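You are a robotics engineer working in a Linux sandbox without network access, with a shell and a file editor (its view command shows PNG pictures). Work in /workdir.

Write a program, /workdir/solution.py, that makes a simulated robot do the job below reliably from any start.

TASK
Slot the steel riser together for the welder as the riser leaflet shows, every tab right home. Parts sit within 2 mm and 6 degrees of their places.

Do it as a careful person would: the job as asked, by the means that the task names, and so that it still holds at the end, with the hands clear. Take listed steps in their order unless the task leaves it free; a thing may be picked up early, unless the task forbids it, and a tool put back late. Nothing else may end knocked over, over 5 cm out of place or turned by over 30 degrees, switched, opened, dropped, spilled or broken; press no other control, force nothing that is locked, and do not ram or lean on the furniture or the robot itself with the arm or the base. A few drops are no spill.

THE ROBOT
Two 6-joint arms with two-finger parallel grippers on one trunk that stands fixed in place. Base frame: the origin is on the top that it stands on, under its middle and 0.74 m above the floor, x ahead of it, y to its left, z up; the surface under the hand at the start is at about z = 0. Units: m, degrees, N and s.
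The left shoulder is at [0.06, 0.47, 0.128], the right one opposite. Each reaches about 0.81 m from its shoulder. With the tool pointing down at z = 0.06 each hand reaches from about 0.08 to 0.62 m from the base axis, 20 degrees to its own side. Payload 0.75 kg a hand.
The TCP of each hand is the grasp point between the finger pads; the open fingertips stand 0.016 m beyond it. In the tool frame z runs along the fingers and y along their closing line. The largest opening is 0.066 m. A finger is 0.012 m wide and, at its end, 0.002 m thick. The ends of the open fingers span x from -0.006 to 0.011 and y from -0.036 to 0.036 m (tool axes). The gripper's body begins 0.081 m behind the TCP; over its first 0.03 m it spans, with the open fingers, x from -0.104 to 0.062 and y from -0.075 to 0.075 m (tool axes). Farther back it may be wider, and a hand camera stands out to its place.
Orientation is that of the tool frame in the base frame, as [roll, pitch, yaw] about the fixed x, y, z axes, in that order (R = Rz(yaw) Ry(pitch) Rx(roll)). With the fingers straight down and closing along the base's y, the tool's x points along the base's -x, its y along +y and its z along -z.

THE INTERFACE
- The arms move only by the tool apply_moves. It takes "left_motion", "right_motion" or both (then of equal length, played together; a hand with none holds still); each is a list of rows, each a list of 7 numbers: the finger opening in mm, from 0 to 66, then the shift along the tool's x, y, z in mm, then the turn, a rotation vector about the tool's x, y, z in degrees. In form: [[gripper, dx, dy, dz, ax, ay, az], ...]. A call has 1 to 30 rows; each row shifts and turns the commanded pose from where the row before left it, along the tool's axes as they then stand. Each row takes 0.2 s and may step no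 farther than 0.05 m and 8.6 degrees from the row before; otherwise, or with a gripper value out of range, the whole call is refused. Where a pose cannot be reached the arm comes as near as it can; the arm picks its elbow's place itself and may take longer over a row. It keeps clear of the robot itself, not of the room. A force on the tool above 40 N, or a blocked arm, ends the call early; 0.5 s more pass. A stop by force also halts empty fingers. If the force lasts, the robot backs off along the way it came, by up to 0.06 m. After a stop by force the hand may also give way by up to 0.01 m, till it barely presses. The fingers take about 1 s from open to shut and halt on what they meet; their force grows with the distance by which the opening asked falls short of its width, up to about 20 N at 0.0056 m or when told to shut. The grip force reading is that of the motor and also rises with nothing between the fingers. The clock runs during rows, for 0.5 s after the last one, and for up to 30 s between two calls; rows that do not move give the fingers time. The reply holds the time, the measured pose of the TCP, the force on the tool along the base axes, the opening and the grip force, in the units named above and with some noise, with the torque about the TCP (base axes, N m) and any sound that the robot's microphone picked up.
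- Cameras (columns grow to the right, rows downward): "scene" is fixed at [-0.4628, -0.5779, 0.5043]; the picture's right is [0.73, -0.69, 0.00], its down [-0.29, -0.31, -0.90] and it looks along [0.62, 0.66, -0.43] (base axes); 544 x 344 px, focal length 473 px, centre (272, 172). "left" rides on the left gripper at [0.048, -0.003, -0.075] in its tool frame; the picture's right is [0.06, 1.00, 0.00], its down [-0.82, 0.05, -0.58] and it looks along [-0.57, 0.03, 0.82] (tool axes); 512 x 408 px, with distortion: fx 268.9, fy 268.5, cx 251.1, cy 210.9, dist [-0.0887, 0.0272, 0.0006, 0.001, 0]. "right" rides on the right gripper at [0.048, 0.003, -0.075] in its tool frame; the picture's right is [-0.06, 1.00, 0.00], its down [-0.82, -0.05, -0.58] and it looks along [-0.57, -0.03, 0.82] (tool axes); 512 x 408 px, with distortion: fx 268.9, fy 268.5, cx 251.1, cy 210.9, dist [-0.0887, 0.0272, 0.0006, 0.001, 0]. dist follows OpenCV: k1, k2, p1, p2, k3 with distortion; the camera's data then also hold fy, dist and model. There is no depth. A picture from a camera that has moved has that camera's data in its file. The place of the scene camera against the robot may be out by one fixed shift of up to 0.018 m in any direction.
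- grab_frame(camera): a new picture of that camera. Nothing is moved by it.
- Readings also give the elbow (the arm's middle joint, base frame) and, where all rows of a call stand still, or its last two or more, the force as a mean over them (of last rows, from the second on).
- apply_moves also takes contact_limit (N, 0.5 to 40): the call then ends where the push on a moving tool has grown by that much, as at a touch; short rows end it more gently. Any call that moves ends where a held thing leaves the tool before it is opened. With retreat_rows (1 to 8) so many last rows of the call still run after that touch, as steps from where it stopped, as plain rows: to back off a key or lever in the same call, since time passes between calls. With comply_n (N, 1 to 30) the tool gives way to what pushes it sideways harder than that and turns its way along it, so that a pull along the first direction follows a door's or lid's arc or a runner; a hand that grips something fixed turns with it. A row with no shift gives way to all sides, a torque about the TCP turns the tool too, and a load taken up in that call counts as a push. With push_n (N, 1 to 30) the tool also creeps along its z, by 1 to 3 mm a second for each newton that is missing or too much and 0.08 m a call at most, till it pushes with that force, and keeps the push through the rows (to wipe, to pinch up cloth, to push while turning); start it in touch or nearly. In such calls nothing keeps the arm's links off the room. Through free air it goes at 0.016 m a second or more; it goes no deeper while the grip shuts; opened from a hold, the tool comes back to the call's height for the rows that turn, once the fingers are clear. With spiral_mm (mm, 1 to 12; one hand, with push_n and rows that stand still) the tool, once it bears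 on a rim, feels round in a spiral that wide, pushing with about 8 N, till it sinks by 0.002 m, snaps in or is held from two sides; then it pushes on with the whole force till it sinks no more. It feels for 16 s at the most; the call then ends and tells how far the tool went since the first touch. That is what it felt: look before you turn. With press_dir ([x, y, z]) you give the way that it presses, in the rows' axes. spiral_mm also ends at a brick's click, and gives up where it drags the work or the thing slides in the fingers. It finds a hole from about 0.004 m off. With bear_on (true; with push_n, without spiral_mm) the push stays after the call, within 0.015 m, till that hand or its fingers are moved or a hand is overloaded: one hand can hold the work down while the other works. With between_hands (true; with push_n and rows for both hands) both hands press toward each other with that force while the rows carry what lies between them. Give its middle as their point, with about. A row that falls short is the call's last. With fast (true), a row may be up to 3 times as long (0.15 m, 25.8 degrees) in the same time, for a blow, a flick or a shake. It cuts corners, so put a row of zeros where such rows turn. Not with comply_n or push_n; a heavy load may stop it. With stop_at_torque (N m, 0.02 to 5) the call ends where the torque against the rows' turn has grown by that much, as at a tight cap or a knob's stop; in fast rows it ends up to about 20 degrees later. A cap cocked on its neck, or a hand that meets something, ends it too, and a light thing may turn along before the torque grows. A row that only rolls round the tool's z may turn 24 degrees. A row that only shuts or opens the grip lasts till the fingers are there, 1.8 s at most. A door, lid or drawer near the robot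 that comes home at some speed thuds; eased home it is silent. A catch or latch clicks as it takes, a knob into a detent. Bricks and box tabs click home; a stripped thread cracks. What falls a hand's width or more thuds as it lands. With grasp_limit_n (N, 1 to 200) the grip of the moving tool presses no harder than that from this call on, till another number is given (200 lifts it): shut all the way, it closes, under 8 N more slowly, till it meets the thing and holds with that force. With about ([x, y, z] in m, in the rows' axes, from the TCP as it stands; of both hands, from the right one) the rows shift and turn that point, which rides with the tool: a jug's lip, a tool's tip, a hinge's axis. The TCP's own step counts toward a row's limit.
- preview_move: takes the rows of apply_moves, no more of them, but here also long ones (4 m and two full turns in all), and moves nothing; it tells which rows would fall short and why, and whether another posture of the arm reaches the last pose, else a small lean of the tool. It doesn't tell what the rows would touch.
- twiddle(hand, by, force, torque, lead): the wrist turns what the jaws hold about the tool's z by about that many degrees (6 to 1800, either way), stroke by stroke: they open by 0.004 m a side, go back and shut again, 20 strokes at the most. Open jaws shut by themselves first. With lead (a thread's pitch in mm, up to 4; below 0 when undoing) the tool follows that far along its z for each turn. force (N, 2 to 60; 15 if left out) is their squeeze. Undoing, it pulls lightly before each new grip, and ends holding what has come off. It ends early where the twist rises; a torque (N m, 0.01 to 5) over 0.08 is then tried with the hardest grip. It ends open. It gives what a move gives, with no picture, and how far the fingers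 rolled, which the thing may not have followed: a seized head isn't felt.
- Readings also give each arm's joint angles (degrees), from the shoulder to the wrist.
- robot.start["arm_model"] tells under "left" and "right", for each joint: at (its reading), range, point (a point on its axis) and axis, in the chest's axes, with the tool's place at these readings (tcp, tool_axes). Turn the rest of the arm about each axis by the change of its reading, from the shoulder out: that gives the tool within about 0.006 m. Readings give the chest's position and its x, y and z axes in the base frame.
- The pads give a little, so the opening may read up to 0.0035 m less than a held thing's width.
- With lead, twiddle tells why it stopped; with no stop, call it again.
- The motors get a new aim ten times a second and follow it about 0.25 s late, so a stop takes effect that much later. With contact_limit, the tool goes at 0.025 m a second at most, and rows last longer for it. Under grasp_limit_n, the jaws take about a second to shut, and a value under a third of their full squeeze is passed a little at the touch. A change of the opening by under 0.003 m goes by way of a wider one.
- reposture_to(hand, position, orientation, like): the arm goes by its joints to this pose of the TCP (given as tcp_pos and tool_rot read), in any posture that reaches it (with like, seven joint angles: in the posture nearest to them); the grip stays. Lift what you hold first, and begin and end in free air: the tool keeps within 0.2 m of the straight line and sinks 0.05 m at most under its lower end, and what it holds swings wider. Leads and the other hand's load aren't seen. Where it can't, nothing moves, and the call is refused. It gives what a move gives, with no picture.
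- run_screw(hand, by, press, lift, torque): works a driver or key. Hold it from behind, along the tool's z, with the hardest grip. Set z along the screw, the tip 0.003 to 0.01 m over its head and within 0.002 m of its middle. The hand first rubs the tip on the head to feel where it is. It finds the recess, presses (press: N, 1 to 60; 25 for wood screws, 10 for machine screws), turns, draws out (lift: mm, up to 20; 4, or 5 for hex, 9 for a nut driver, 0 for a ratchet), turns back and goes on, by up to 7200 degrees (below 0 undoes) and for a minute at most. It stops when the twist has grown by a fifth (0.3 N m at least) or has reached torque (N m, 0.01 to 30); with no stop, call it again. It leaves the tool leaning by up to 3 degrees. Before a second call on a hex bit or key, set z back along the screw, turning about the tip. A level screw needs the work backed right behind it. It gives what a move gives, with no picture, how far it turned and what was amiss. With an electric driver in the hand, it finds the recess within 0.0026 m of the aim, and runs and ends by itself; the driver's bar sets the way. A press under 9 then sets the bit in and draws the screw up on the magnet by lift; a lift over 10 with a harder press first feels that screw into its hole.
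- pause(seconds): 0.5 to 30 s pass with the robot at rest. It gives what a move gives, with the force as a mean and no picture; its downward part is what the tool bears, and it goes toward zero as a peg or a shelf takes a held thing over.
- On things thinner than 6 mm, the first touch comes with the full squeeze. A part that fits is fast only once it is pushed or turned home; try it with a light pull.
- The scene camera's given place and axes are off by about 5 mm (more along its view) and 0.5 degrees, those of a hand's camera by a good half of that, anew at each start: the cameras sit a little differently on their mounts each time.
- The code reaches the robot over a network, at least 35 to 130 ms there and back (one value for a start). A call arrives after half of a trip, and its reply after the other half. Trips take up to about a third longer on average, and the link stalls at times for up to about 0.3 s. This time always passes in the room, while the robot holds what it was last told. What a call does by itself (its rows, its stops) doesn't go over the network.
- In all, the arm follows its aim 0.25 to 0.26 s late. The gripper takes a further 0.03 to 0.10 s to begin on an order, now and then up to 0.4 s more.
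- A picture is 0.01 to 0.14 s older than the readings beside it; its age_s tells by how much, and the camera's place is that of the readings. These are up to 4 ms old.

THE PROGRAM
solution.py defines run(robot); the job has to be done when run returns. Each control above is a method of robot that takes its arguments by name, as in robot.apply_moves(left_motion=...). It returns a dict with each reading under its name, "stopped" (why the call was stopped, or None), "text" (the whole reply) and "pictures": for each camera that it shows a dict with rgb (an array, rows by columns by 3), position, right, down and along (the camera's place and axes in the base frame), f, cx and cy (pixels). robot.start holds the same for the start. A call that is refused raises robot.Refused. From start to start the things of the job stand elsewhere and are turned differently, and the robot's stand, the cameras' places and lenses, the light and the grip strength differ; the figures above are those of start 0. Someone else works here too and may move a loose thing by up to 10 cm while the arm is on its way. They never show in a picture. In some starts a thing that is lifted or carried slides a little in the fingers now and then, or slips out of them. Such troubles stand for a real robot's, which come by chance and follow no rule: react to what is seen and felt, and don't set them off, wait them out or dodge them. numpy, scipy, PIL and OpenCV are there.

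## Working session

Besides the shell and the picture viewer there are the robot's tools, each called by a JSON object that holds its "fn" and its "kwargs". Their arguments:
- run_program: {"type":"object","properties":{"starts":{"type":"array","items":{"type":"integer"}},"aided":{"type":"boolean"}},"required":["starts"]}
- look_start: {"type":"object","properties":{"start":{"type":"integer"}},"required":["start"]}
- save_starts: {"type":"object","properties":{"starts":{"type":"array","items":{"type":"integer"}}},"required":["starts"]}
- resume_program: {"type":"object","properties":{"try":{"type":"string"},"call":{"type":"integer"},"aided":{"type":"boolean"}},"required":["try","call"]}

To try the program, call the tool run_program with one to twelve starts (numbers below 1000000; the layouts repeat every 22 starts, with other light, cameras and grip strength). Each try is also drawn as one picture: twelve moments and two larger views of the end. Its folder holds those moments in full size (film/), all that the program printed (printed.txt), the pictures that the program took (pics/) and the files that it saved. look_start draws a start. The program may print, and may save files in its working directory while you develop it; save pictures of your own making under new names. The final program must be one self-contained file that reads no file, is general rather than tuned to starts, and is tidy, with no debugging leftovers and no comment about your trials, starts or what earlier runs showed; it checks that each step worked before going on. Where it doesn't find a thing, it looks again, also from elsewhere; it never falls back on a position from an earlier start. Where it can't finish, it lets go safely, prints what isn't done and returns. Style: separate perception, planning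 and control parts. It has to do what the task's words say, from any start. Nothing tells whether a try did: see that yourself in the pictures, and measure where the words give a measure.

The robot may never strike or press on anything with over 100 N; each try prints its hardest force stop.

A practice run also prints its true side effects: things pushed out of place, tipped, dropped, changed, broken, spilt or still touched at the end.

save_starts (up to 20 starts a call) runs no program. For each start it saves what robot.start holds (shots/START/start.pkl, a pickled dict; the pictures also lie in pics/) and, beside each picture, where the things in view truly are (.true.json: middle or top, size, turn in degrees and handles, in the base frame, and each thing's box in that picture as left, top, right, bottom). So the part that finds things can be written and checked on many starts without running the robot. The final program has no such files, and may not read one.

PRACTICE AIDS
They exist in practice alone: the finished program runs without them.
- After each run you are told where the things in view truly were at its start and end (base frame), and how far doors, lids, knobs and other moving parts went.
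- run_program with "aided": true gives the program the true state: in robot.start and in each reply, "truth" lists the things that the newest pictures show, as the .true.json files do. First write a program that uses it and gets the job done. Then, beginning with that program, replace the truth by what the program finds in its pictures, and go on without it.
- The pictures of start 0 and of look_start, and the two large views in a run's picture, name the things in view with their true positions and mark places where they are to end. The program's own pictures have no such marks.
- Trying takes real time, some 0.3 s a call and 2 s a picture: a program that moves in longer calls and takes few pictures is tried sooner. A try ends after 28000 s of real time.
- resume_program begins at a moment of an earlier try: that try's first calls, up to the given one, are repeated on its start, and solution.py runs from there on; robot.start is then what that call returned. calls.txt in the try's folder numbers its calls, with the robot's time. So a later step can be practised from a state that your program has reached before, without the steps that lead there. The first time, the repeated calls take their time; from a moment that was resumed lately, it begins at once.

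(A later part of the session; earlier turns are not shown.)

```bash
cd /workdir && cat src/a_geometry.py src/b_solids.py src/c_parts.py
```

```text
import contextlib
import copy
import dataclasses
import functools
import itertools
import re

import cv2
import numpy as np
from scipy.optimize import linear_sum_assignment
from scipy.spatial import ConvexHull, KDTree
from scipy.spatial.transform import Rotation

# ======================================================================================
# Geometry. Lengths are in mm, poses are 4 x 4 matrices, twists are (mm, radians).
# ======================================================================================

DEG = np.pi / 180
UP = np.array([0.0, 0.0, 1.0])


def pose(position=(0, 0, 0), rotation=None):
    T = np.eye(4)
    T[:3, 3] = position
    if rotation is not None:
        T[:3, :3] = rotation
    return T


def shift(x=0.0, y=0.0, z=0.0):
    return pose((x, y, z))


def rotation_of(vector):
    return cv2.Rodrigues(np.asarray(vector, float))[0]


def vector_of(rotation):
    return Rotation.from_matrix(rotation[:3, :3]).as_rotvec()


def turn(axis, degrees):
    return pose(rotation=rotation_of(np.eye(3)["xyz".index(axis)] * degrees * DEG))


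def inv(T):
    return pose(-T[:3, :3].T @ T[:3, 3], T[:3, :3].T)


def apply(T, points):
    return np.asarray(points, float) @ T[:3, :3].T + T[:3, 3]


def from_twist(twist):
    return pose(twist[:3], rotation_of(twist[3:]))


def to_twist(T):
    return np.concatenate([T[:3, 3], vector_of(T)])


def adjoint(T):
    R, (x, y, z) = T[:3, :3], T[:3, 3]
    A = np.zeros((6, 6))
    A[:3, :3] = A[3:, 3:] = R
    A[:3, 3:] = np.array([[0, -z, y], [z, 0, -x], [-y, x, 0]]) @ R
    return A


def adjoint_points(points):
    """For each of some points of a body, how it moves with the body's twist."""
    return np.array([adjoint(pose(-point))[:3] for point in points])


def spread(mm, degrees):
    """Standard deviations of a twist; each argument is one number or three."""
    return np.concatenate([np.broadcast_to(mm, 3), np.broadcast_to(degrees, 3) * DEG]).astype(float)


def about(frame, sigma):
    """The covariance of a body's twist, given standard deviations in a frame that is fixed to it."""
    return adjoint(frame) @ np.diag(sigma**2) @ adjoint(frame).T


def unit(v):
    return v / np.maximum(np.linalg.norm(v, axis=-1, keepdims=True), 1e-12)


def wrap(degrees, period=360.0):
    return (degrees + period / 2) % period - period / 2


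def heading(T):
    return np.degrees(np.arctan2(T[1, 0], T[0, 0]))


def lean(T):
    """Angle in degrees between a pose's z axis and the vertical."""
    return np.degrees(np.arccos(np.clip(T[2, 2], -1, 1)))


def gap(A, B):
    """Distance (mm) and angle (degrees) between two poses."""
    twist = to_twist(inv(A) @ B)
    return np.linalg.norm(twist[:3]), np.linalg.norm(twist[3:]) / DEG


def blend(A, B, share):
    return pose(A[:3, 3] + share * (B[:3, 3] - A[:3, 3]), A[:3, :3] @ rotation_of(share * vector_of(inv(A) @ B)))


# ======================================================================================
# Solids: they give their edges as seen from an eye, and tell which sight lines they block.
# ======================================================================================

CELL = 0.25


def box_span(low, high, points, eye):
    """How far from each point its line to the eye enters a box, and how far it leaves it."""
    way = unit(eye - points)
    way[np.abs(way) < 1e-9] = 1e-9
    a, b = (low - points) / way, (high - points) / way
    return np.maximum(np.minimum(a, b).max(1), 0.6), np.minimum(np.maximum(a, b).min(1), np.linalg.norm(eye - points, axis=1))


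class Solid:
    """A solid given by a bounding box and an inside test, both in its own frame."""

    def __init__(self, low, high, frame):
        self.low, self.high = np.array(low, float), np.array(high, float)
        self.frame = np.eye(4) if frame is None else frame

    def blocks(self, points, eye):
        """Which of the points does the solid hide from the eye?"""
        back = inv(self.frame)
        points, eye = apply(back, points), apply(back, eye)
        first, last = box_span(self.low, self.high, points, eye)
        hidden = np.zeros(len(points), bool)
        k = np.flatnonzero(last > first)
        if len(k):
            t = first[k, None] + (last - first)[k, None] * np.linspace(0.01, 0.99, 20)
            hidden[k] = self.inside(points[k, None] + t[..., None] * unit(eye - points[k])[:, None]).any(1)
        return hidden

    def paint(self, loops):
        """Raster of a section (first loop solid, the others holes), a little undersize."""
        self.corner = loops[0].min(0) - 1
        size = np.ceil((loops[0].max(0) + 1 - self.corner) / CELL).astype(int)
        section = np.zeros(size[::-1], np.uint8)
        for i, loop in enumerate(loops):
            cv2.fillPoly(section, [np.round((loop - self.corner) / CELL * 16).astype(np.int32)], int(i == 0), shift=4)
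        self.section = cv2.erode(section, np.ones((3, 3), np.uint8)).astype(bool)

    def in_section(self, u, v):
        i = np.clip(np.round((v - self.corner[1]) / CELL).astype(int), 0, self.section.shape[0] - 1)
        j = np.clip(np.round((u - self.corner[0]) / CELL).astype(int), 0, self.section.shape[1] - 1)
        return self.section[i, j]

    def edges(self, eye):
        """Points on the edges that face the eye, their directions, and whether they are contours."""
        local = apply(inv(self.frame), eye)
        points, along, one, other = self.creases(local)
        sight = unit(local - points)
        a, b = (sight * one).sum(1), (sight * other).sum(1)
        keep = np.maximum(a, b) > 0.02
        contour = np.minimum(a, b) < 0.02
        return apply(self.frame, points[keep]), along[keep] @ self.frame[:3, :3].T, contour[keep]


def along_line(a, b, step, margin=0.8):
    length = np.linalg.norm(b - a)
    if length < 2 * margin + 0.2:
        return ((a + b) / 2)[None]
    count = max(1, int(round((length - 2 * margin) / step)))
    return a + (margin + (np.arange(count) + 0.5) / count * (length - 2 * margin))[:, None] * (b - a) / length


class Prism(Solid):
    """An outline in x and y, with holes, drawn out from z0 to z1. The holes' mouths may be bevelled."""

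    def __init__(self, outline, z0, z1, holes=(), frame=None, step=2.0, outline_step=None, bevel=0.0):
        loops = [np.array(loop, float) for loop in (outline, *holes)]
        super().__init__([*loops[0].min(0), z0 + 0.15], [*loops[0].max(0), z1 - 0.15], frame)
        self.paint(loops)
        self.hulls = [Hull(apply(self.frame, [(*corner, z) for corner in loops[0] for z in (z0, z1)]))]
        rows = []
        for i, loop in enumerate(loops):
            area = np.sum(loop[:, 0] * np.roll(loop[:, 1], -1) - loop[:, 1] * np.roll(loop[:, 0], -1))
            loop = loop if (area > 0) == (i == 0) else loop[::-1]
            ways = np.pad(unit(np.roll(loop, -1, 0) - loop), ((0, 0), (0, 1)))
            outward = np.cross(ways, UP)
            pitch = outline_step if i == 0 and outline_step else step
            for k, (a, b) in enumerate(zip(loop, np.roll(loop, -1, 0))):
                for z, face in ((z0, -UP), (z1, UP)):
                    wall, slope = outward[k], unit(outward[k] + face)
                    rims = [(-bevel * wall, slope, face), (-bevel * face, wall, slope)] if i and bevel else [(0, wall, face)]
                    rows += [(p + off, ways[k], *faces) for off, *faces in rims for p in along_line(np.append(a, z), np.append(b, z), pitch)]
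                if np.cross(ways[k - 1], ways[k])[2] > 0.4:
                    rows += [(p, UP, outward[k - 1], outward[k]) for p in along_line(np.append(a, z0), np.append(a, z1), step)]
        self.rows = [np.array(column) for column in zip(*rows)]

    def inside(self, p):
        return self.in_section(p[..., 0], p[..., 1])

    def creases(self, eye):
        return self.rows


class Turned(Solid):
    """A profile of (radius, z), running anticlockwise, turned about the z axis."""

    def __init__(self, profile, frame=None, step=1.5):
        self.profile = profile = np.array(profile, float)
        radius = profile[:, 0].max()
        super().__init__([-radius, -radius, profile[:, 1].min()], [radius, radius, profile[:, 1].max()], frame)
        self.paint([np.where(profile == [0, np.inf], -1.0, profile)])
        self.hulls = [Hull(apply(self.frame, [(*corner, z) for r, z in profile for corner in circle(0, 0, 2 * r, 10)]))]
        self.step = step
        ways = unit(np.roll(profile, -1, 0) - profile)
        self.outward = np.stack([ways[:, 1], -ways[:, 0]], 1)
        rows = []
        for k, (r, z) in enumerate(profile):
            if r > 0.5 and ways[k - 1, 0] * ways[k, 1] - ways[k - 1, 1] * ways[k, 0] > 0.25:
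                for angle in np.linspace(0, 2 * np.pi, int(2 * np.pi * r / step), endpoint=False):
                    out = np.array([np.cos(angle), np.sin(angle), 0])
                    faces = [n[0] * out + n[1] * UP for n in (self.outward[k - 1], self.outward[k])]
                    rows.append((r * out + z * UP, np.cross(UP, out), *faces))
        self.rows = [np.array(column) for column in zip(*rows)]

    def inside(self, p):
        return self.in_section(np.hypot(p[..., 0], p[..., 1]), p[..., 2])

    def creases(self, eye):
        rows = []
        bearing, distance = np.arctan2(eye[1], eye[0]), max(np.hypot(eye[0], eye[1]), 1e-6)
        for a, b, (nr, nz) in zip(self.profile, np.roll(self.profile, -1, 0), self.outward):
            cosine = (a[0] * nr + (a[1] - eye[2]) * nz) / (distance * nr) if nr > 0.3 else 2
            for angle in bearing + np.array([-1, 1]) * np.arccos(cosine) if abs(cosine) < 1 else ():
                out = np.array([np.cos(angle), np.sin(angle), 0])
                start, end = a[0] * out + a[1] * UP, b[0] * out + b[1] * UP
                rows += [(p, unit(end - start), unit(eye - p), unit(p - eye)) for p in along_line(start, end, self.step)]
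        if not rows:
            return self.rows
        return [np.concatenate([fixed, np.array(new)]) for fixed, new in zip(self.rows, zip(*rows))]


class Hull:
    """A convex body that hides things and must be kept clear of."""

    def __init__(self, corners):
        hull = ConvexHull(np.array(corners, float))
        self.corners, self.faces = hull.points[hull.vertices], hull.points[hull.simplices]
        self.planes = np.unique(hull.equations.round(6), axis=0)
        self.hulls = [self]

    def blocks(self, points, eye):
        height = points @ self.planes[:, :3].T + self.planes[:, 3]
        slope = (eye - points) @ self.planes[:, :3].T
        slope[np.abs(slope) < 1e-9] = 1e-9
        t = -height / slope
        first = np.maximum(np.where(slope < 0, t, -np.inf).max(1), 0)
        last = np.minimum(np.where(slope > 0, t, np.inf).min(1), 1)
        return last > first

    def distances(self, points):
        """At least how far the points are from the hull; below zero inside."""
        return (points @ self.planes[:, :3].T + self.planes[:, 3]).max(1)

    def skin(self, pitch):
        """Points spread over the surface."""
        points = []
        for face in self.faces:
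            count = int(np.linalg.norm(face - np.roll(face, 1, 0), axis=1).max() / pitch * 2) + 1
            shares = [(i, j, count - i - j) for i in range(count + 1) for j in range(count + 1 - i)]
            points.append(np.array(shares) @ face / count)
        points = np.concatenate(points)
        return np.concatenate([self.corners, points[np.unique(np.round(points / pitch), axis=0, return_index=True)[1]]])


class Shape:
    """A rigid thing made of solids or of other shapes."""

    def __init__(self, *solids, frame=None):
        self.solids = solids
        self.frame = np.eye(4) if frame is None else frame
        self.hulls = [hull if frame is None else Hull(apply(frame, hull.corners)) for solid in solids for hull in solid.hulls]
        corners = np.concatenate([hull.corners for hull in self.hulls])
        self.bounds = corners.min(0), corners.max(0)

    def edges(self, eye):
        local = apply(inv(self.frame), eye)
        points, along, contour = (np.concatenate(column) for column in zip(*(solid.edges(local) for solid in self.solids)))
        return apply(self.frame, points), along @ self.frame[:3, :3].T, contour

    def blocks(self, points, eye):
        back = inv(self.frame)
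        hidden = np.zeros(len(points), bool)
        near = np.flatnonzero(np.greater(*box_span(*self.bounds, points, eye)[::-1]))
        for solid in self.solids if len(near) else ():
            hidden[near] |= solid.blocks(apply(back, points[near]), apply(back, eye))
        return hidden


def rectangle(x, y, width, height):
    return [(x + i * width / 2, y + j * height / 2) for i, j in ((-1, -1), (1, -1), (1, 1), (-1, 1))]


def circle(x, y, diameter, count=24):
    angles = np.linspace(0, 2 * np.pi, count, endpoint=False)
    return np.stack([np.cos(angles), np.sin(angles)], 1) * diameter / 2 / np.cos(np.pi / count) + (x, y)


def rounded(width, height, radius):
    angles = [(q, (q + share) * np.pi / 2) for q in range(4) for share in np.linspace(0, 1, 5)]
    centres = np.array([(1, 1), (-1, 1), (-1, -1), (1, -1)]) * (width / 2 - radius, height / 2 - radius)
    return [centres[q] + radius * np.array([np.cos(a), np.sin(a)]) for q, a in angles]


def mirrored(half):
    """A whole outline from its half on the side of positive x."""
    return list(half) + [(-x, y) for x, y in half[::-1] if x > 0]


def block(x, y, width, depth, z0, z1, holes=(), step=3.0):
    return Prism(rectangle(x, y, width, depth), z0, z1, holes, step=step)


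def rod(start, end, radius):
    start, end = np.array(start, float), np.array(end, float)
    across = np.linalg.svd((end - start)[None])[2][1:]
    return Hull([centre + corner @ across for centre in (start, end) for corner in circle(0, 0, 2 * radius, 10)])


# ======================================================================================
# The kit, as drawn on the leaflet and measured on the parts. A part's origin is the middle
# of the face or shoulder that it sits on; flat parts stand in their own x-z plane.
# ======================================================================================


def plate(outline, holes=(), pieces=()):
    """A flat part; convex pieces may stand for it where clearance is reckoned."""
    prism = Prism(outline, -3, 3, holes, turn("x", 90), 1.6)
    prism.hulls = [Hull([(x, y, z) for x, z in piece for y in (-3, 3)]) for piece in pieces] or prism.hulls
    return Shape(prism)


def tab(x, width):
    half = [(width / 2, 0), (width / 2, -9.2), (width / 2 - 1.3, -10.5)]
    return [(x - u, z) for u, z in half] + [(x + u, z) for u, z in half[::-1]]


def collar(bore, spigot, radius, height):
    return Shape(Turned([(bore, -spigot), (6.5, -spigot), (8, 1.5 - spigot), (8, 0), (radius, 0), (radius, height),
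                         (bore + 1, height), (bore, height - 1)]))


SOLE = Shape(Prism(rounded(190, 128, 8), -12, 0, outline_step=4, holes=[
    *(rectangle(x, y, 15.3, 7.3) for x in (-13, 13) for y in (-17, 17)),
    *(rectangle(0, y, 7.3, 19.3) for y in (-36, 36)),
    *(rectangle(x, y, 7.3, 17.3) for x in (-30, 30) for y in (-38, 38)),
    *(circle(x, 0, 17.2) for x in (-74, 74))]))
SOLE_TOP = 12.0

BUSH = collar(5.1, 10, 13, 12)
BOSS = collar(4.9, 8, 15, 20)
PILOT = Shape(Turned([(0, -11), (3.4, -11), (4.5, -9.9), (4.5, 0), (9, 0), (9, 10), (5, 10), (5, 18.5), (1.3, 28), (0, 28)], step=1.2))
GUSSET = plate([(-15, 0), *tab(0, 18), (15, 0), (15, 12), (-4.5, 46), (-15, 46)])
CHEEK = plate(mirrored([*tab(13, 14), (54, 0), (54, 60), (50, 60), (50, 67.5), (48.7, 69), (41.3, 69), (40, 67.5), (40, 60),
                        (36.1, 60), (33.6, 56), (33.6, 30), (26.4, 30), (26.4, 56), (23.9, 60)]), [circle(0, 32, 24)],
              [mirrored([(20, -10.5), (54, 0), (54, 60)]), rectangle(-45, 64.5, 10, 9), rectangle(45, 64.5, 10, 9)])
WEB = plate(mirrored([(10.9, 0), (13.4, 5), (13.4, 30.5), (20.6, 30.5), (20.6, 5), (23.1, 0), *tab(38, 16), (52, 0), (52, 14), (28, 60)]))
TOP = Shape(Prism(rounded(119.6, 55.6, 5.5), 0, 8, outline_step=2.5, bevel=1, holes=[
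    circle(0, 0, 16.8), *(rectangle(x, y, 11.3, 7.1) for x in (-45, 45) for y in (-17.2, 17.2))]))

PLATE_RACK = Shape(block(0, 0, 170, 130, 0, 5), *(block(x + side, 0, 5, 110, 5, 16, step=7) for x in (-69, -23, 23, 69) for side in (-6.2, 6.2)))
BUSH_RACK = Shape(block(0, 0, 170, 190, 0, 5), block(0, -66, 170, 48, 5, 17, [circle(x, -66, 17.2, 16) for x in (-56, -4, 52)]),
                  block(52, 2, 40, 40, 5, 17, [circle(52, 2, 10, 12)]), *(block(x, 66, 8, 40, 5, 17, step=6) for x in (-38, 6)),
                  *(block(x + side, 2, 5, 36, 5, 16, step=6) for x in (-62, -16) for side in (-6.2, 6.2)))
LEAFLET = Shape(Prism(rectangle(0, 148, 420, 296), -3, 0, frame=turn("x", 63), step=10))


@dataclasses.dataclass(eq=False)
class Kind:
    """One kind of part: its look, where it goes, and how to hold it."""

    name: str
    shape: Shape
    mass: float
    turns: tuple  # the turns about its z axis that leave it the same
    seats: list  # in the sole plate's frame
    gates: tuple  # the heights over its seat at which it has to enter something
    width: float  # across the pads
    grips: tuple  # points (x, z) between the pads, the usual one first
    depth: float  # how far the fingertips reach past such a point
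    rolls: tuple  # the turns about its x axis with which it may lie or lean after a fall
    edges: tuple = ()  # height, width and finger opening where it can be taken by two edges once it has fallen over
    rests_on: "Kind" = None  # what locates it, if not the sole plate
    inward: float = 0.0  # how far toward the middle it keeps while it passes its neighbours

    def __post_init__(self):
        self.round = len(self.turns) > 2
        self.spins = (0,) if len(self.turns) > 1 else (0, 180)
        self.height = self.shape.bounds[1][2]
        self.middle = self.grips[0][1] * UP if self.round else np.mean(self.shape.bounds, 0)
        self.skin = np.concatenate([hull.skin(8) for hull in self.shape.hulls])

    def at_rest(self, attitude):
        """Its pose on a level at the origin when it is turned as in some pose."""
        centred = pose(rotation=attitude[:3, :3]) @ shift(*-self.middle)
        lying = self.round and abs(attitude[2, 2]) < 0.01
        return shift(0, 0, self.width / 2 if lying else -apply(centred, self.skin)[:, 2].min()) @ centred

    def postures(self, roll, step=20):
        """Its poses on a level at the origin when it is tipped about its x axis and turned in steps."""
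        yaws = [0] if self.round and roll % 180 == 0 else range(0, 360, step)
        return [self.at_rest(turn("z", yaw) @ turn("x", roll)) for yaw in yaws]


ANY_TURN = tuple(range(0, 360, 15))
ACROSS = turn("z", 90)
TOPPLED = (30, 50, 70, 90, 105)

BUSHES = Kind("short bush", BUSH, 0.05, ANY_TURN, [shift(x) for x in (-74, 74)], gates=(10,),
              width=26, grips=((0, 9),), depth=7.3, rolls=(90, 180))
GUSSETS = Kind("gusset", GUSSET, 0.06, (0,), [turn("z", yaw) @ shift(36) for yaw in (90, -90)], gates=(10.5,),
               width=6, grips=((-6, 30),), depth=9, rolls=(*TOPPLED, *np.negative(TOPPLED)), edges=(10, 30, 42))
CHEEKS = Kind("cheek plate", CHEEK, 0.28, (0, 180), [shift(0, y) for y in (-17, 17)], gates=(10.5,),
              width=6, grips=((0, 54), (-16, 54), (16, 54)), depth=6, rolls=TOPPLED, edges=(42, 52.8, 56.2), inward=4.0)
WEBS = Kind("cross web", WEB, 0.22, (0, 180), [shift(x) @ ACROSS for x in (-30, 30)], gates=(60, 30, 10.5),
            width=6, grips=((-1.3, 55),), depth=6, rolls=TOPPLED, edges=(19, 26.8, 30.2))
TOPS = Kind("top plate", TOP, 0.39, (0, 180), [shift(0, 0, 60)], gates=(9,),
            width=56, grips=((0, 4), (0, 9)), depth=8, rolls=(0, 15, 35), rests_on=CHEEKS)
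BOSSES = Kind("tall boss", BOSS, 0.11, ANY_TURN, [shift(0, 0, 68)], gates=(8,),
              width=30, grips=((0, 13),), depth=9, rolls=(90, 180), rests_on=TOPS)
PILOTS = Kind("brass pilot", PILOT, 0.035, ANY_TURN, [shift(0, 0, 88)], gates=(11,),
              width=18, grips=((0, 7.5),), depth=5.8, rolls=(90,), rests_on=BOSSES)

LEAFLET_ORDER = (BUSHES, GUSSETS, CHEEKS, WEBS, TOPS, BOSSES, PILOTS)
ROUND_KINDS = [kind for kind in LEAFLET_ORDER if kind.round]

RACKS = {
    "plate rack": (PLATE_RACK, [(kind, shift(x, 0, 16) @ ACROSS) for kind, x in ((CHEEKS, -69), (CHEEKS, -23), (WEBS, 23), (WEBS, 69))]),
    "bush rack": (BUSH_RACK, [(GUSSETS, shift(x, 2, 16) @ ACROSS) for x in (-62, -16)] + [(TOPS, shift(-16, 66, 17))])}

# ======================================================================================
# The hand, in the tool frame.
# ======================================================================================

OPEN = 66.0
FINGERTIP = 16.0
PAD_MIDDLE = 3.0
PAD_HALF_WIDTH = 6.0
PADS = shift(PAD_MIDDLE, 0, FINGERTIP - 6)
FINGER_SECTIONS = ((FINGERTIP, -2.5, 9, 0, 2.5), (0, -9.2, 12.8, 0, 10), (-40, -26, 25, 3, 27), (-60, -32, 32, 4, 31))


def box_corners(x, y, z):
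    return np.array(list(itertools.product(x, y, z)), float)


@functools.lru_cache(None)
def fingers(opening):
    one = np.concatenate([box_corners((x0, x1), (opening / 2 + y0, opening / 2 + y1), (z,)) for z, x0, x1, y0, y1 in FINGER_SECTIONS])
    return Shape(Hull(one), Hull(one * (1, -1, 1)))


@functools.lru_cache(None)
def whole_hand(opening):
    """Fingers, carriages, rail, camera, bracket and wrist."""
    boxes = [((-33, 33), (-opening / 2 - 34, opening / 2 + 34), (-81, -58)), ((-36, 38), (-75, 75), (-111, -81)),
             ((35, 64), (-24, 24), (-115, -68)), ((-104, -30), (-26, 26), (-160, -85)), ((-40, 40), (-40, 40), (-225, -111))]
    return Shape(fingers(opening), *(Hull(box_corners(*box)) for box in boxes))


@functools.lru_cache(None)
def hand_skin(opening):
    return np.concatenate([hull.skin(5 if k < 2 else 16) for k, hull in enumerate(whole_hand(opening).hulls)])
```

```bash
cd /workdir && cat src/d_fitting.py src/e_kinematics.py
```

```text
# ======================================================================================
# Perception: laying the edges of known shapes on the edges in pictures.
# ======================================================================================


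class Body:
    """Something with a pose, and with a shape if it can be seen."""

    def __init__(self, name, shape=None, at=None, halo=0.0):
        self.name, self.shape = name, shape
        self.halo = halo  # how much wider a berth it is given than other things
        self.pose = np.eye(4) if at is None else at

    def blocks(self, points, eye):
        back = inv(self.pose)
        return self.shape.blocks(apply(back, points), apply(back, eye))


class View:
    """A picture with its lens and the best known pose of its camera (x right, y down, z ahead)."""

    def __init__(self, picture):
        self.rgb = np.asarray(picture["rgb"])
        self.smooth = cv2.GaussianBlur(self.rgb.astype(np.float32), (0, 0), 0.6)
        self.focal = np.array([picture["f"], picture.get("fy", picture["f"])], float)
        self.centre = np.array([picture["cx"], picture["cy"]], float)
        self.dist = np.array(picture.get("dist", np.zeros(5)), float)
        self.size = np.array(self.rgb.shape[1::-1])
        axes = np.stack([picture[name] for name in ("right", "down", "along")], 1)
        self.pose = pose(np.array(picture["position"]) * 1000, Rotation.from_matrix(axes).as_matrix())
        self.clear = np.ones(self.rgb.shape[:2], bool)
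        self.screens, self.maps = [], {}

    @property
    def eye(self):
        return self.pose[:3, 3]

    def imagined(self, at):
        """The same camera in another pose, with nothing in front of it."""
        view = copy.copy(self)
        view.pose, view.screens = at, []
        return view

    def lens(self, x, y, z):
        z = np.maximum(z, 1.0)
        x, y = np.clip(x / z, -2, 2), np.clip(y / z, -2, 2)
        (k1, k2, p1, p2, k3), (fx, fy), (cx, cy) = self.dist.tolist(), self.focal.tolist(), self.centre.tolist()
        r2 = x * x + y * y
        gain = 1 + r2 * (k1 + r2 * (k2 + r2 * k3)) + 2 * p1 * y + 2 * p2 * x
        return (x * gain + p2 * r2) * fx + cx, (y * gain + p1 * r2) * fy + cy

    def pixels(self, local):
        return np.stack(self.lens(*np.moveaxis(local, -1, 0)), -1)

    def project(self, points):
        return self.pixels(apply(inv(self.pose), points))

    def frames(self, points, border=4):
        """Which points lie within the picture's frame?"""
        local = apply(inv(self.pose), points)
        px = self.pixels(local)
        return (local[:, 2] > 20) & np.all((px > border) & (px < self.size - 1 - border), axis=1)

    def shows(self, points, border=4):
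        """Which points lie in the picture and not behind a hand?"""
        shown = self.frames(points, border)
        for screen in self.screens:
            shown[shown] = ~screen.blocks(apply(inv(self.pose), points[shown]), np.zeros(3))
        return shown

    def screen_off(self, shape, at):
        """Take note of something in front of the camera, such as fingers."""
        self.screens.append(Body("screen", shape, inv(self.pose) @ at))

    def blank(self, shape, at):
        """Leave a shape's whole area out of searches."""
        clear, shares = self.clear.astype(np.uint8), np.linspace(0, 1, 12)[:, None, None, None]
        for hull in shape.hulls:
            local = apply(inv(self.pose) @ at, (shares * hull.faces + (1 - shares) * np.roll(hull.faces, 1, 1)).reshape(-1, 3))
            local = local[(local[:, 2] > 5) & (np.abs(local[:, :2]).max(1) < 1.6 * local[:, 2])]
            if len(local) > 2:
                cv2.fillConvexPoly(clear, cv2.convexHull(np.round(self.pixels(local)).astype(np.int32)), 0)
        self.clear, self.maps = clear.astype(bool), {}

    def discount(self, bodies, scenery):
        """Leave the edges of known bodies out of searches."""
        clear = self.clear.astype(np.uint8)
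        for body in bodies:
            points, along, _ = world_edges(self, [body], scenery, 5000)
            shown = self.frames(points, -10)
            ends = np.stack([self.project(points[shown] + reach * along[shown]) for reach in (-3, 3)], 1)
            cv2.polylines(clear, np.round(ends).astype(np.int32), False, 0, 4)
        self.clear, self.maps = clear.astype(bool), {}

    def colours(self, pixels):
        flat = np.asarray(pixels, np.float32).reshape(-1, pixels.shape[-2], 2)
        values = cv2.remap(self.smooth, flat, None, cv2.INTER_LINEAR, borderMode=cv2.BORDER_REPLICATE)
        return values.reshape(*pixels.shape[:-1], 3)

    def edge_maps(self, slack):
        """For eight directions, how much (in percent) each pixel speaks for an edge across it; with a blank border."""
        if slack not in self.maps:
            gx, gy = (cv2.Sobel(self.smooth, -1, i, 1 - i) / 8 for i in (1, 0))
            xx, yy, xy = (gx * gx).mean(2), (gy * gy).mean(2), (gx * gy).mean(2)
            strength = edge_strength(np.sqrt(xx + yy), self.smooth.mean(2)) * self.clear
            bearing = np.arctan2(2 * xy, xx - yy) / 2
            disc = cv2.getStructuringElement(cv2.MORPH_ELLIPSE, (2 * int(slack / 2) + 1,) * 2)
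            layers = [(strength * np.maximum(np.cos(2 * (bearing - k * np.pi / 8)), 0) ** 3).astype(np.float32) for k in range(8)]
            layers = np.stack([cv2.GaussianBlur(cv2.dilate(layer, disc), (0, 0), 0.4 * slack) for layer in layers])
            percent = np.round(100 * (layers - 0.5 * np.roll(layers, 4, 0) - 0.1) * self.clear)
            self.maps[slack] = np.pad(percent.astype(np.int8), ((0, 0), (1, 1), (1, 1)))
        return self.maps[slack]


def edge_strength(slope, brightness):
    """From 0 for grain to 1 for a plain edge."""
    ratio = (slope / (1.3 + 0.022 * brightness)) ** 2
    return ratio / (1 + ratio)


class Sighting:
    """The edges of one body that one view should show, and the picture edges near them."""

    STEP = 0.5

    def __init__(self, view, body, others):
        self.view, self.body = view, body
        points, along, contour = body.shape.edges(apply(inv(body.pose), view.eye))
        world = apply(body.pose, points)
        keep = np.flatnonzero(view.shows(world))
        for other in [body] + [other for other in others if other is not body]:
            if len(keep):
                keep = keep[~other.blocks(world[keep], view.eye)]
        self.points, self.contour = points[keep], contour[keep]
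        self.px = view.project(world[keep])
        run = view.project(apply(body.pose, self.points + along[keep])) - self.px
        self.run = unit(run)
        self.normal = self.run[:, ::-1] * (1, -1)
        self.weight = np.clip(np.linalg.norm(run, axis=1) / 1.2, 0, 1) * np.where(self.contour, 1.0, 0.7)
        pairs = KDTree(self.px).query_pairs(5, output_type="ndarray")
        i, j = np.concatenate([pairs, pairs[:, ::-1]]).T
        across, beyond = (np.abs(((self.px[j] - self.px[i]) * way[i]).sum(1)) for way in (self.normal, self.run))
        beside = (beyond < 3.5) & (across > 0.6) & (across < 3.5) & (np.abs((self.run[i] * self.run[j]).sum(1)) > 0.97)
        self.blurred = np.zeros(len(keep))  # how far off a parallel edge is that runs into this one
        np.maximum.at(self.blurred, i[beside], across[beside])

    def __len__(self):
        return len(self.points)

    def measure(self, reach):
        """Find the strongest picture edges within reach (pixels) across each model edge."""
        offsets = np.arange(-reach - 1.5, reach + 1.6, self.STEP)
        lines = self.px[:, None, None] + offsets[:, None] * self.normal[:, None, None] + np.array([-1.2, 0, 1.2])[:, None, None] * self.run[:, None, None]
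        profile = self.view.colours(lines).mean(1)
        slope = np.sqrt(((profile[:, 2:] - profile[:, :-2]) ** 2).mean(2)) / (2 * self.STEP)
        before, middle, after = slope[:, :-2], slope[:, 1:-1], slope[:, 2:]
        strength = edge_strength(middle, profile[:, 2:-2].mean(2)) * ((middle > before) & (middle >= after))
        place = offsets[2:-2] + self.STEP * np.clip((before - after) / np.minimum(2 * (before - 2 * middle + after), -1e-6), -0.5, 0.5)
        best = np.argsort(-strength, axis=1)[:, :4]
        self.found, self.strength = np.take_along_axis(place, best, 1), np.take_along_axis(strength, best, 1)

    def residuals(self, scale):
        """Distances to the likeliest picture edges, how well each is borne out, and the points in camera axes."""
        local = apply(inv(self.view.pose) @ self.body.pose, self.points)
        errors = ((self.view.pixels(local) - self.px) * self.normal).sum(1)[:, None] - self.found
        likelihood = self.strength * np.exp(-0.5 * errors**2 / (scale**2 + (self.blurred[:, None] / 2) ** 2))
        support = likelihood.max(1)
        share = likelihood / np.maximum(likelihood.sum(1, keepdims=True), 1e-9)
        return (errors * share).sum(1), support, local

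    def slopes(self, local):
        """How the residuals change with a twist of the camera and of the body."""
        scaled = self.normal * self.view.focal / local[:, 2:]
        gradient = np.hstack([scaled, -(scaled * local[:, :2]).sum(1, keepdims=True) / local[:, 2:]])
        turned = gradient @ (inv(self.view.pose) @ self.body.pose)[:3, :3]
        return -np.hstack([gradient, np.cross(local, gradient)]), np.hstack([turned, np.cross(self.points, turned)])

    def foreseen_doubt(self):
        """The covariance of the body's twist if the picture showed all of these edges."""
        slope = self.slopes(apply(inv(self.view.pose) @ self.body.pose, self.points))[1]
        slope *= (np.sqrt(self.weight) / np.hypot(Fit.EDGE_NOISE, self.blurred))[:, None]
        return np.linalg.inv(slope.T @ slope + np.diag(spread(3, 3) ** -2))


class Fit:
    """Least squares over the poses of cameras and bodies, from picture edges and from what was known before."""

    EDGE_NOISE = 0.9

    def __init__(self, free, scenery=()):
        self.free, self.scenery = list(free), list(scenery)
        self.pairs, self.ties = [], []

    def look(self, view, bodies):
        self.pairs += [(view, body) for body in bodies]
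        return self

    def tie(self, body, sigma, expected=None, to=None):
        """Hold a pose near what is expected (its present value by default), in the world or relative to another."""
        if expected is None:
            expected = body.pose.copy() if to is None else inv(to.pose) @ body.pose
        self.ties.append((body, to, expected, np.diag(1 / sigma) if sigma.ndim == 1 else np.linalg.cholesky(np.linalg.inv(sigma)).T))
        return self

    def add(self, residual, *terms):
        J = np.zeros((len(residual), 6 * len(self.free)))
        for owner, slope in terms:
            if owner in self.free:
                J[:, 6 * self.free.index(owner):][:, :6] += slope
        self.information += J.T @ J
        self.gradient += J.T @ residual

    def solve(self, reaches=(5, 3, 2)):
        for reach in reaches:
            self.sightings = [s for s in (Sighting(view, body, self.scenery) for view, body in self.pairs) if len(s)]
            for sighting in self.sightings:
                sighting.measure(reach)
            for scale in np.geomspace(0.6 * reach, max(0.25 * reach, 0.7), 7):
                self.step(scale)
        self.covariance = np.linalg.inv(self.information)
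        return self

    def step(self, scale):
        self.information, self.gradient = np.eye(6 * len(self.free)) * 1e-6, np.zeros(6 * len(self.free))
        for sighting in self.sightings:
            error, support, local = sighting.residuals(scale)
            noise = np.hypot(max(self.EDGE_NOISE, scale), sighting.blurred)
            weight = np.sqrt(support * sighting.weight) / noise
            of_camera, of_body = sighting.slopes(local)
            self.add(error * weight, (sighting.view, of_camera * weight[:, None]), (sighting.body, of_body * weight[:, None]))
        for body, to, expected, root in self.ties:
            relative = body.pose if to is None else inv(to.pose) @ body.pose
            off = inv(expected) @ relative
            slope = root @ np.block([[off[:3, :3], np.zeros((3, 3))], [np.zeros((3, 3)), np.eye(3)]])
            self.add(root @ to_twist(off), (body, slope), (to, -slope @ adjoint(inv(relative))))
        for owner, twist in zip(self.free, -np.linalg.solve(self.information, self.gradient).reshape(-1, 6)):
            owner.pose = owner.pose @ from_twist(twist)

    def doubt(self, owner):
        k = 6 * self.free.index(owner)
        return self.covariance[k:k + 6, k:k + 6]

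    def agreement(self, view=None, body=None):
        """The share of model edges borne out, and how many there are, for one view, one body or all."""
        chosen = [s for s in self.sightings if view in (None, s.view) and body in (None, s.body)]
        count = sum(s.weight.sum() for s in chosen)
        borne_out = sum((s.residuals(0.9)[1] * s.weight).sum() for s in chosen)
        return borne_out / max(count, 1.0), count


def scores(view, edges, poses, slack):
    """How well edges (points, directions, weights), moved by each of many poses, match a view; 0 if out of sight."""
    points, runs, weights = (np.asarray(column, np.float32) for column in edges)
    maps, result = view.edge_maps(slack), []
    for batch in np.array_split((inv(view.pose) @ poses).astype(np.float32), 1 + len(poses) * len(points) // 60000):
        x, y, z = (batch[:, :3, :3] @ points.T + batch[:, :3, 3:]).transpose(1, 0, 2)
        dx, dy, dz = (batch[:, :3, :3] @ runs.T).transpose(1, 0, 2)
        layer = (np.arctan2(dy * z - y * dz, dx * z - x * dz) * (8 / np.pi) + 12.5).astype(int) % 8
        column, row = (np.clip(values + 1.5, 0, size + 1).astype(int) for values, size in zip(view.lens(x, y, z), view.size))
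        result.append(maps[layer, row, column].astype(np.float32) @ weights)
    return np.concatenate(result) / max(weights.sum(), 1.0) / 100


def grid(*axes):
    """Poses for all combinations of (x, y, z, roll, pitch, yaw); each axis is 0 or (reach, step), in mm or degrees."""
    values = [np.arange(-round(a[0] / a[1]), round(a[0] / a[1]) + 1) * a[1] if a else [0.0] for a in axes]
    twists = np.stack(np.meshgrid(*values, indexing="ij"), -1).reshape(-1, 6)
    poses = np.tile(np.eye(4), (len(twists), 1, 1))
    poses[:, :3, 3] = twists[:, :3]
    poses[:, :3, :3] = Rotation.from_rotvec(twists[:, 3:] * DEG).as_matrix()
    return poses


def world_edges(view, bodies, scenery=(), most=200):
    """An even choice of the edges of some bodies that an eye can see, in the world: points, directions, weights."""
    rows = []
    for body in bodies:
        points, along, contour = body.shape.edges(apply(inv(body.pose), view.eye))
        rows.append((apply(body.pose, points), along @ body.pose[:3, :3].T, np.where(contour, 1.0, 0.7)))
    points, along, weights = (np.concatenate(column) for column in zip(*rows))
    keep = thinned(np.arange(len(points)), 2 * most)
    for other in dict.fromkeys([*bodies, *scenery]):
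        keep = keep[~other.blocks(points[keep], view.eye)]
    keep = thinned(keep, most)
    foreshortening = np.linalg.norm(np.cross(along[keep], unit(points[keep] - view.eye)), axis=1)
    return points[keep], along[keep], weights[keep] * foreshortening


def thinned(indices, most):
    return indices[np.linspace(0, len(indices) - 1, min(most, len(indices))).astype(int)]


def best_apart(poses, values, points, count, apart):
    """The best poses that place some points at least so many mm apart from one another."""
    order = np.argsort(-values)[:3000]
    placed = points @ poses[order, :3, :3].transpose(0, 2, 1) + poses[order, None, :3, 3]
    chosen, free = [], np.ones(len(order), bool)
    while free.any() and len(chosen) < count:
        k = free.argmax()
        chosen.append(poses[order[k]])
        free &= np.linalg.norm(placed - placed[k], axis=2).mean(1) > apart
    return chosen


# ======================================================================================
# Perception of the arms themselves: where a hand truly is when its motors give a reading.
# ======================================================================================


class Chain:
    """The joints of one arm as its motors see them."""

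    def __init__(self, model, chest):
        self.moving = [k for k, (low, high) in enumerate(model["range"]) if high > low]
        self.at = np.array(model["at"])[self.moving] * DEG
        self.limits = np.array(model["range"])[self.moving] * DEG
        self.points = np.array(model["point"])[self.moving] * 1000 + chest
        self.axes = unit(np.array(model["axis"])[self.moving])
        axes = Rotation.from_matrix(np.array(model["tool_axes"]).T).as_matrix()
        self.tool = pose(np.array(model["tcp"]) * 1000 + chest, axes)

    def layout(self, q):
        """The tool's pose, and a point on and the direction of each joint's axis."""
        T, points, axes = np.eye(4), [], []
        for point, axis, angle in zip(self.points, self.axes, q - self.at):
            R = rotation_of(axis * angle)
            T = T @ pose(point - R @ point, R)
            points.append(apply(T, point))
            axes.append(T[:3, :3] @ axis)
        return T @ self.tool, np.array(points), np.array(axes)

    def forward(self, q):
        return self.layout(q)[0]

    def jacobian(self, q):
        tool, points, axes = self.layout(q)
        return tool, np.vstack([(np.cross(axes, tool[:3, 3] - points) @ tool[:3, :3]).T, (axes @ tool[:3, :3]).T])

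    def inverse(self, T, seed):
        """Joint angles near the seed that give a pose, or None."""
        q = np.array(seed, float)
        for _ in range(40):
            tool, J = self.jacobian(q)
            step = np.linalg.lstsq(J, to_twist(inv(tool) @ T), rcond=None)[0]
            if np.abs(step).max() < 1e-5:
                return q + step
            q += step * min(1.0, 0.35 / np.abs(step).max())
        return None

    def posture(self, T):
        """The joint angles for a pose with the elbow up and the wrist unflipped, or None."""
        wrist = (T @ inv(self.tool) @ pose(self.points[4]))[:3, 3] - self.points[1]
        if np.linalg.norm(wrist) > np.linalg.norm(np.diff(self.points[[1, 2, 4]], axis=0), axis=1).sum() - 12:
            return None
        seed = np.array([0, 10, 70, 0, 90, 0]) * DEG
        ahead = self.layout(seed)[1][4] - self.points[1]
        seed[0] = self.axes[0, 2] * wrap((np.arctan2(wrist[1], wrist[0]) - np.arctan2(ahead[1], ahead[0])) / DEG) * DEG
        tool, J = self.jacobian(seed)
        seed[5] = J[5, 5] * heading(inv(tool) @ T) * DEG
        q = self.inverse(T, seed)
        return None if q is None else wrap(q, 2 * np.pi)

    def allows(self, q, margin=2 * DEG):
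        return q is not None and bool(np.all((q > self.limits[:, 0] + margin) & (q < self.limits[:, 1] - margin)))

    def gravity(self, q, load):
        """Rough torques (N m) of the links' weight and a load (kg) about the joints."""
        tool, points, axes = self.layout(q)
        centres = np.array([(points[1] + points[2]) / 2, (points[2] + points[4]) / 2, apply(tool, (5, 0, -110)), tool[:3, 3]])
        masses = np.array([0.8, 0.7, 0.9, load]) * (np.array([1, 2, 5, 5]) >= np.arange(6)[:, None])
        return 9.81e-3 * np.einsum("jm,jmk,jk->j", masses, np.cross(centres - points[:, None], -UP), axes)


class ArmModel:
    """A chain with its errors: joint zeros, sag under weight, the foot's place and the camera's seat."""

    SIGMA = np.concatenate([np.full(6, 3 * DEG), np.array([0.01, 0.1, 0.15, 0.5, 0.3, 0.01]) * DEG, [2.0, 2.0, 1.0], spread((2, 2, 4.5), 0.3)])

    def __init__(self, chain, mount):
        self.chain, self.mount = chain, mount
        self.errors = np.zeros(len(self.SIGMA))

    @property
    def seat(self):
        """The camera's pose in the tool frame."""
        return self.mount @ from_twist(self.errors[15:])

    def bend(self, q, load):
        return self.errors[:6] + self.errors[6:12] * self.chain.gravity(q, load)

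    def tool(self, q, load=0.0):
        return pose(self.errors[12:15]) @ self.chain.forward(q + self.bend(q, load))

    def camera(self, q, load=0.0):
        """The camera's pose and how its twist changes with the errors."""
        tool, J = self.chain.jacobian(q + self.bend(q, load))
        camera = pose(self.errors[12:15]) @ tool @ self.seat
        J = adjoint(inv(self.seat)) @ J
        return camera, np.hstack([J, J * self.chain.gravity(q, load), np.vstack([camera[:3, :3].T, np.zeros((3, 3))]), np.eye(6)])

    def reading_for(self, tool, seed=None, load=0.0):
        """The joint readings at which the tool truly has a pose, or None if it is out of reach."""
        tool = pose(-self.errors[12:15]) @ tool
        q = self.chain.posture(tool) if seed is None else self.chain.inverse(tool, seed)
        if q is not None:
            q = q - self.bend(q - self.errors[:6], load)
        return q if self.chain.allows(q) else None


class Calibration:
    """Fits both arms' errors and the sole plate's place to camera poses measured against that plate."""

    def __init__(self, models):
        self.models, self.records = models, []

    def add(self, model, q, seen, doubt):
        root = np.linalg.cholesky(np.linalg.inv(doubt + np.diag(spread(0.25, 0.06) ** 2))).T
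        self.records.append((model, q, seen, root))

    def solve(self, sole):
        size = len(ArmModel.SIGMA)
        for _ in range(6):
            prior = 1 / np.concatenate([ArmModel.SIGMA] * len(self.models) + [[1e3, 1e3, 10]])
            rows, residuals = [np.diag(prior)], [prior * np.concatenate([m.errors for m in self.models] + [np.zeros(3)])]
            for model, q, seen, root in self.records:
                camera, slope = model.camera(q)
                J = np.zeros((6, len(prior)))
                J[:, size * self.models.index(model):][:, :size] = slope
                J[:, -3:] = -adjoint(inv(seen))[:, [0, 1, 5]]
                residual = root @ to_twist(inv(sole.pose @ seen) @ camera)
                trust = (1 + residual @ residual / 40) ** -0.5
                rows.append(trust * root @ J)
                residuals.append(trust * residual)
            step = -np.linalg.lstsq(np.vstack(rows) / prior, np.concatenate(residuals), rcond=None)[0] / prior
            for k, model in enumerate(self.models):
                model.errors += step[size * k:][:size]
            sole.pose = sole.pose @ shift(*step[-3:-1]) @ turn("z", step[-1] / DEG)
```

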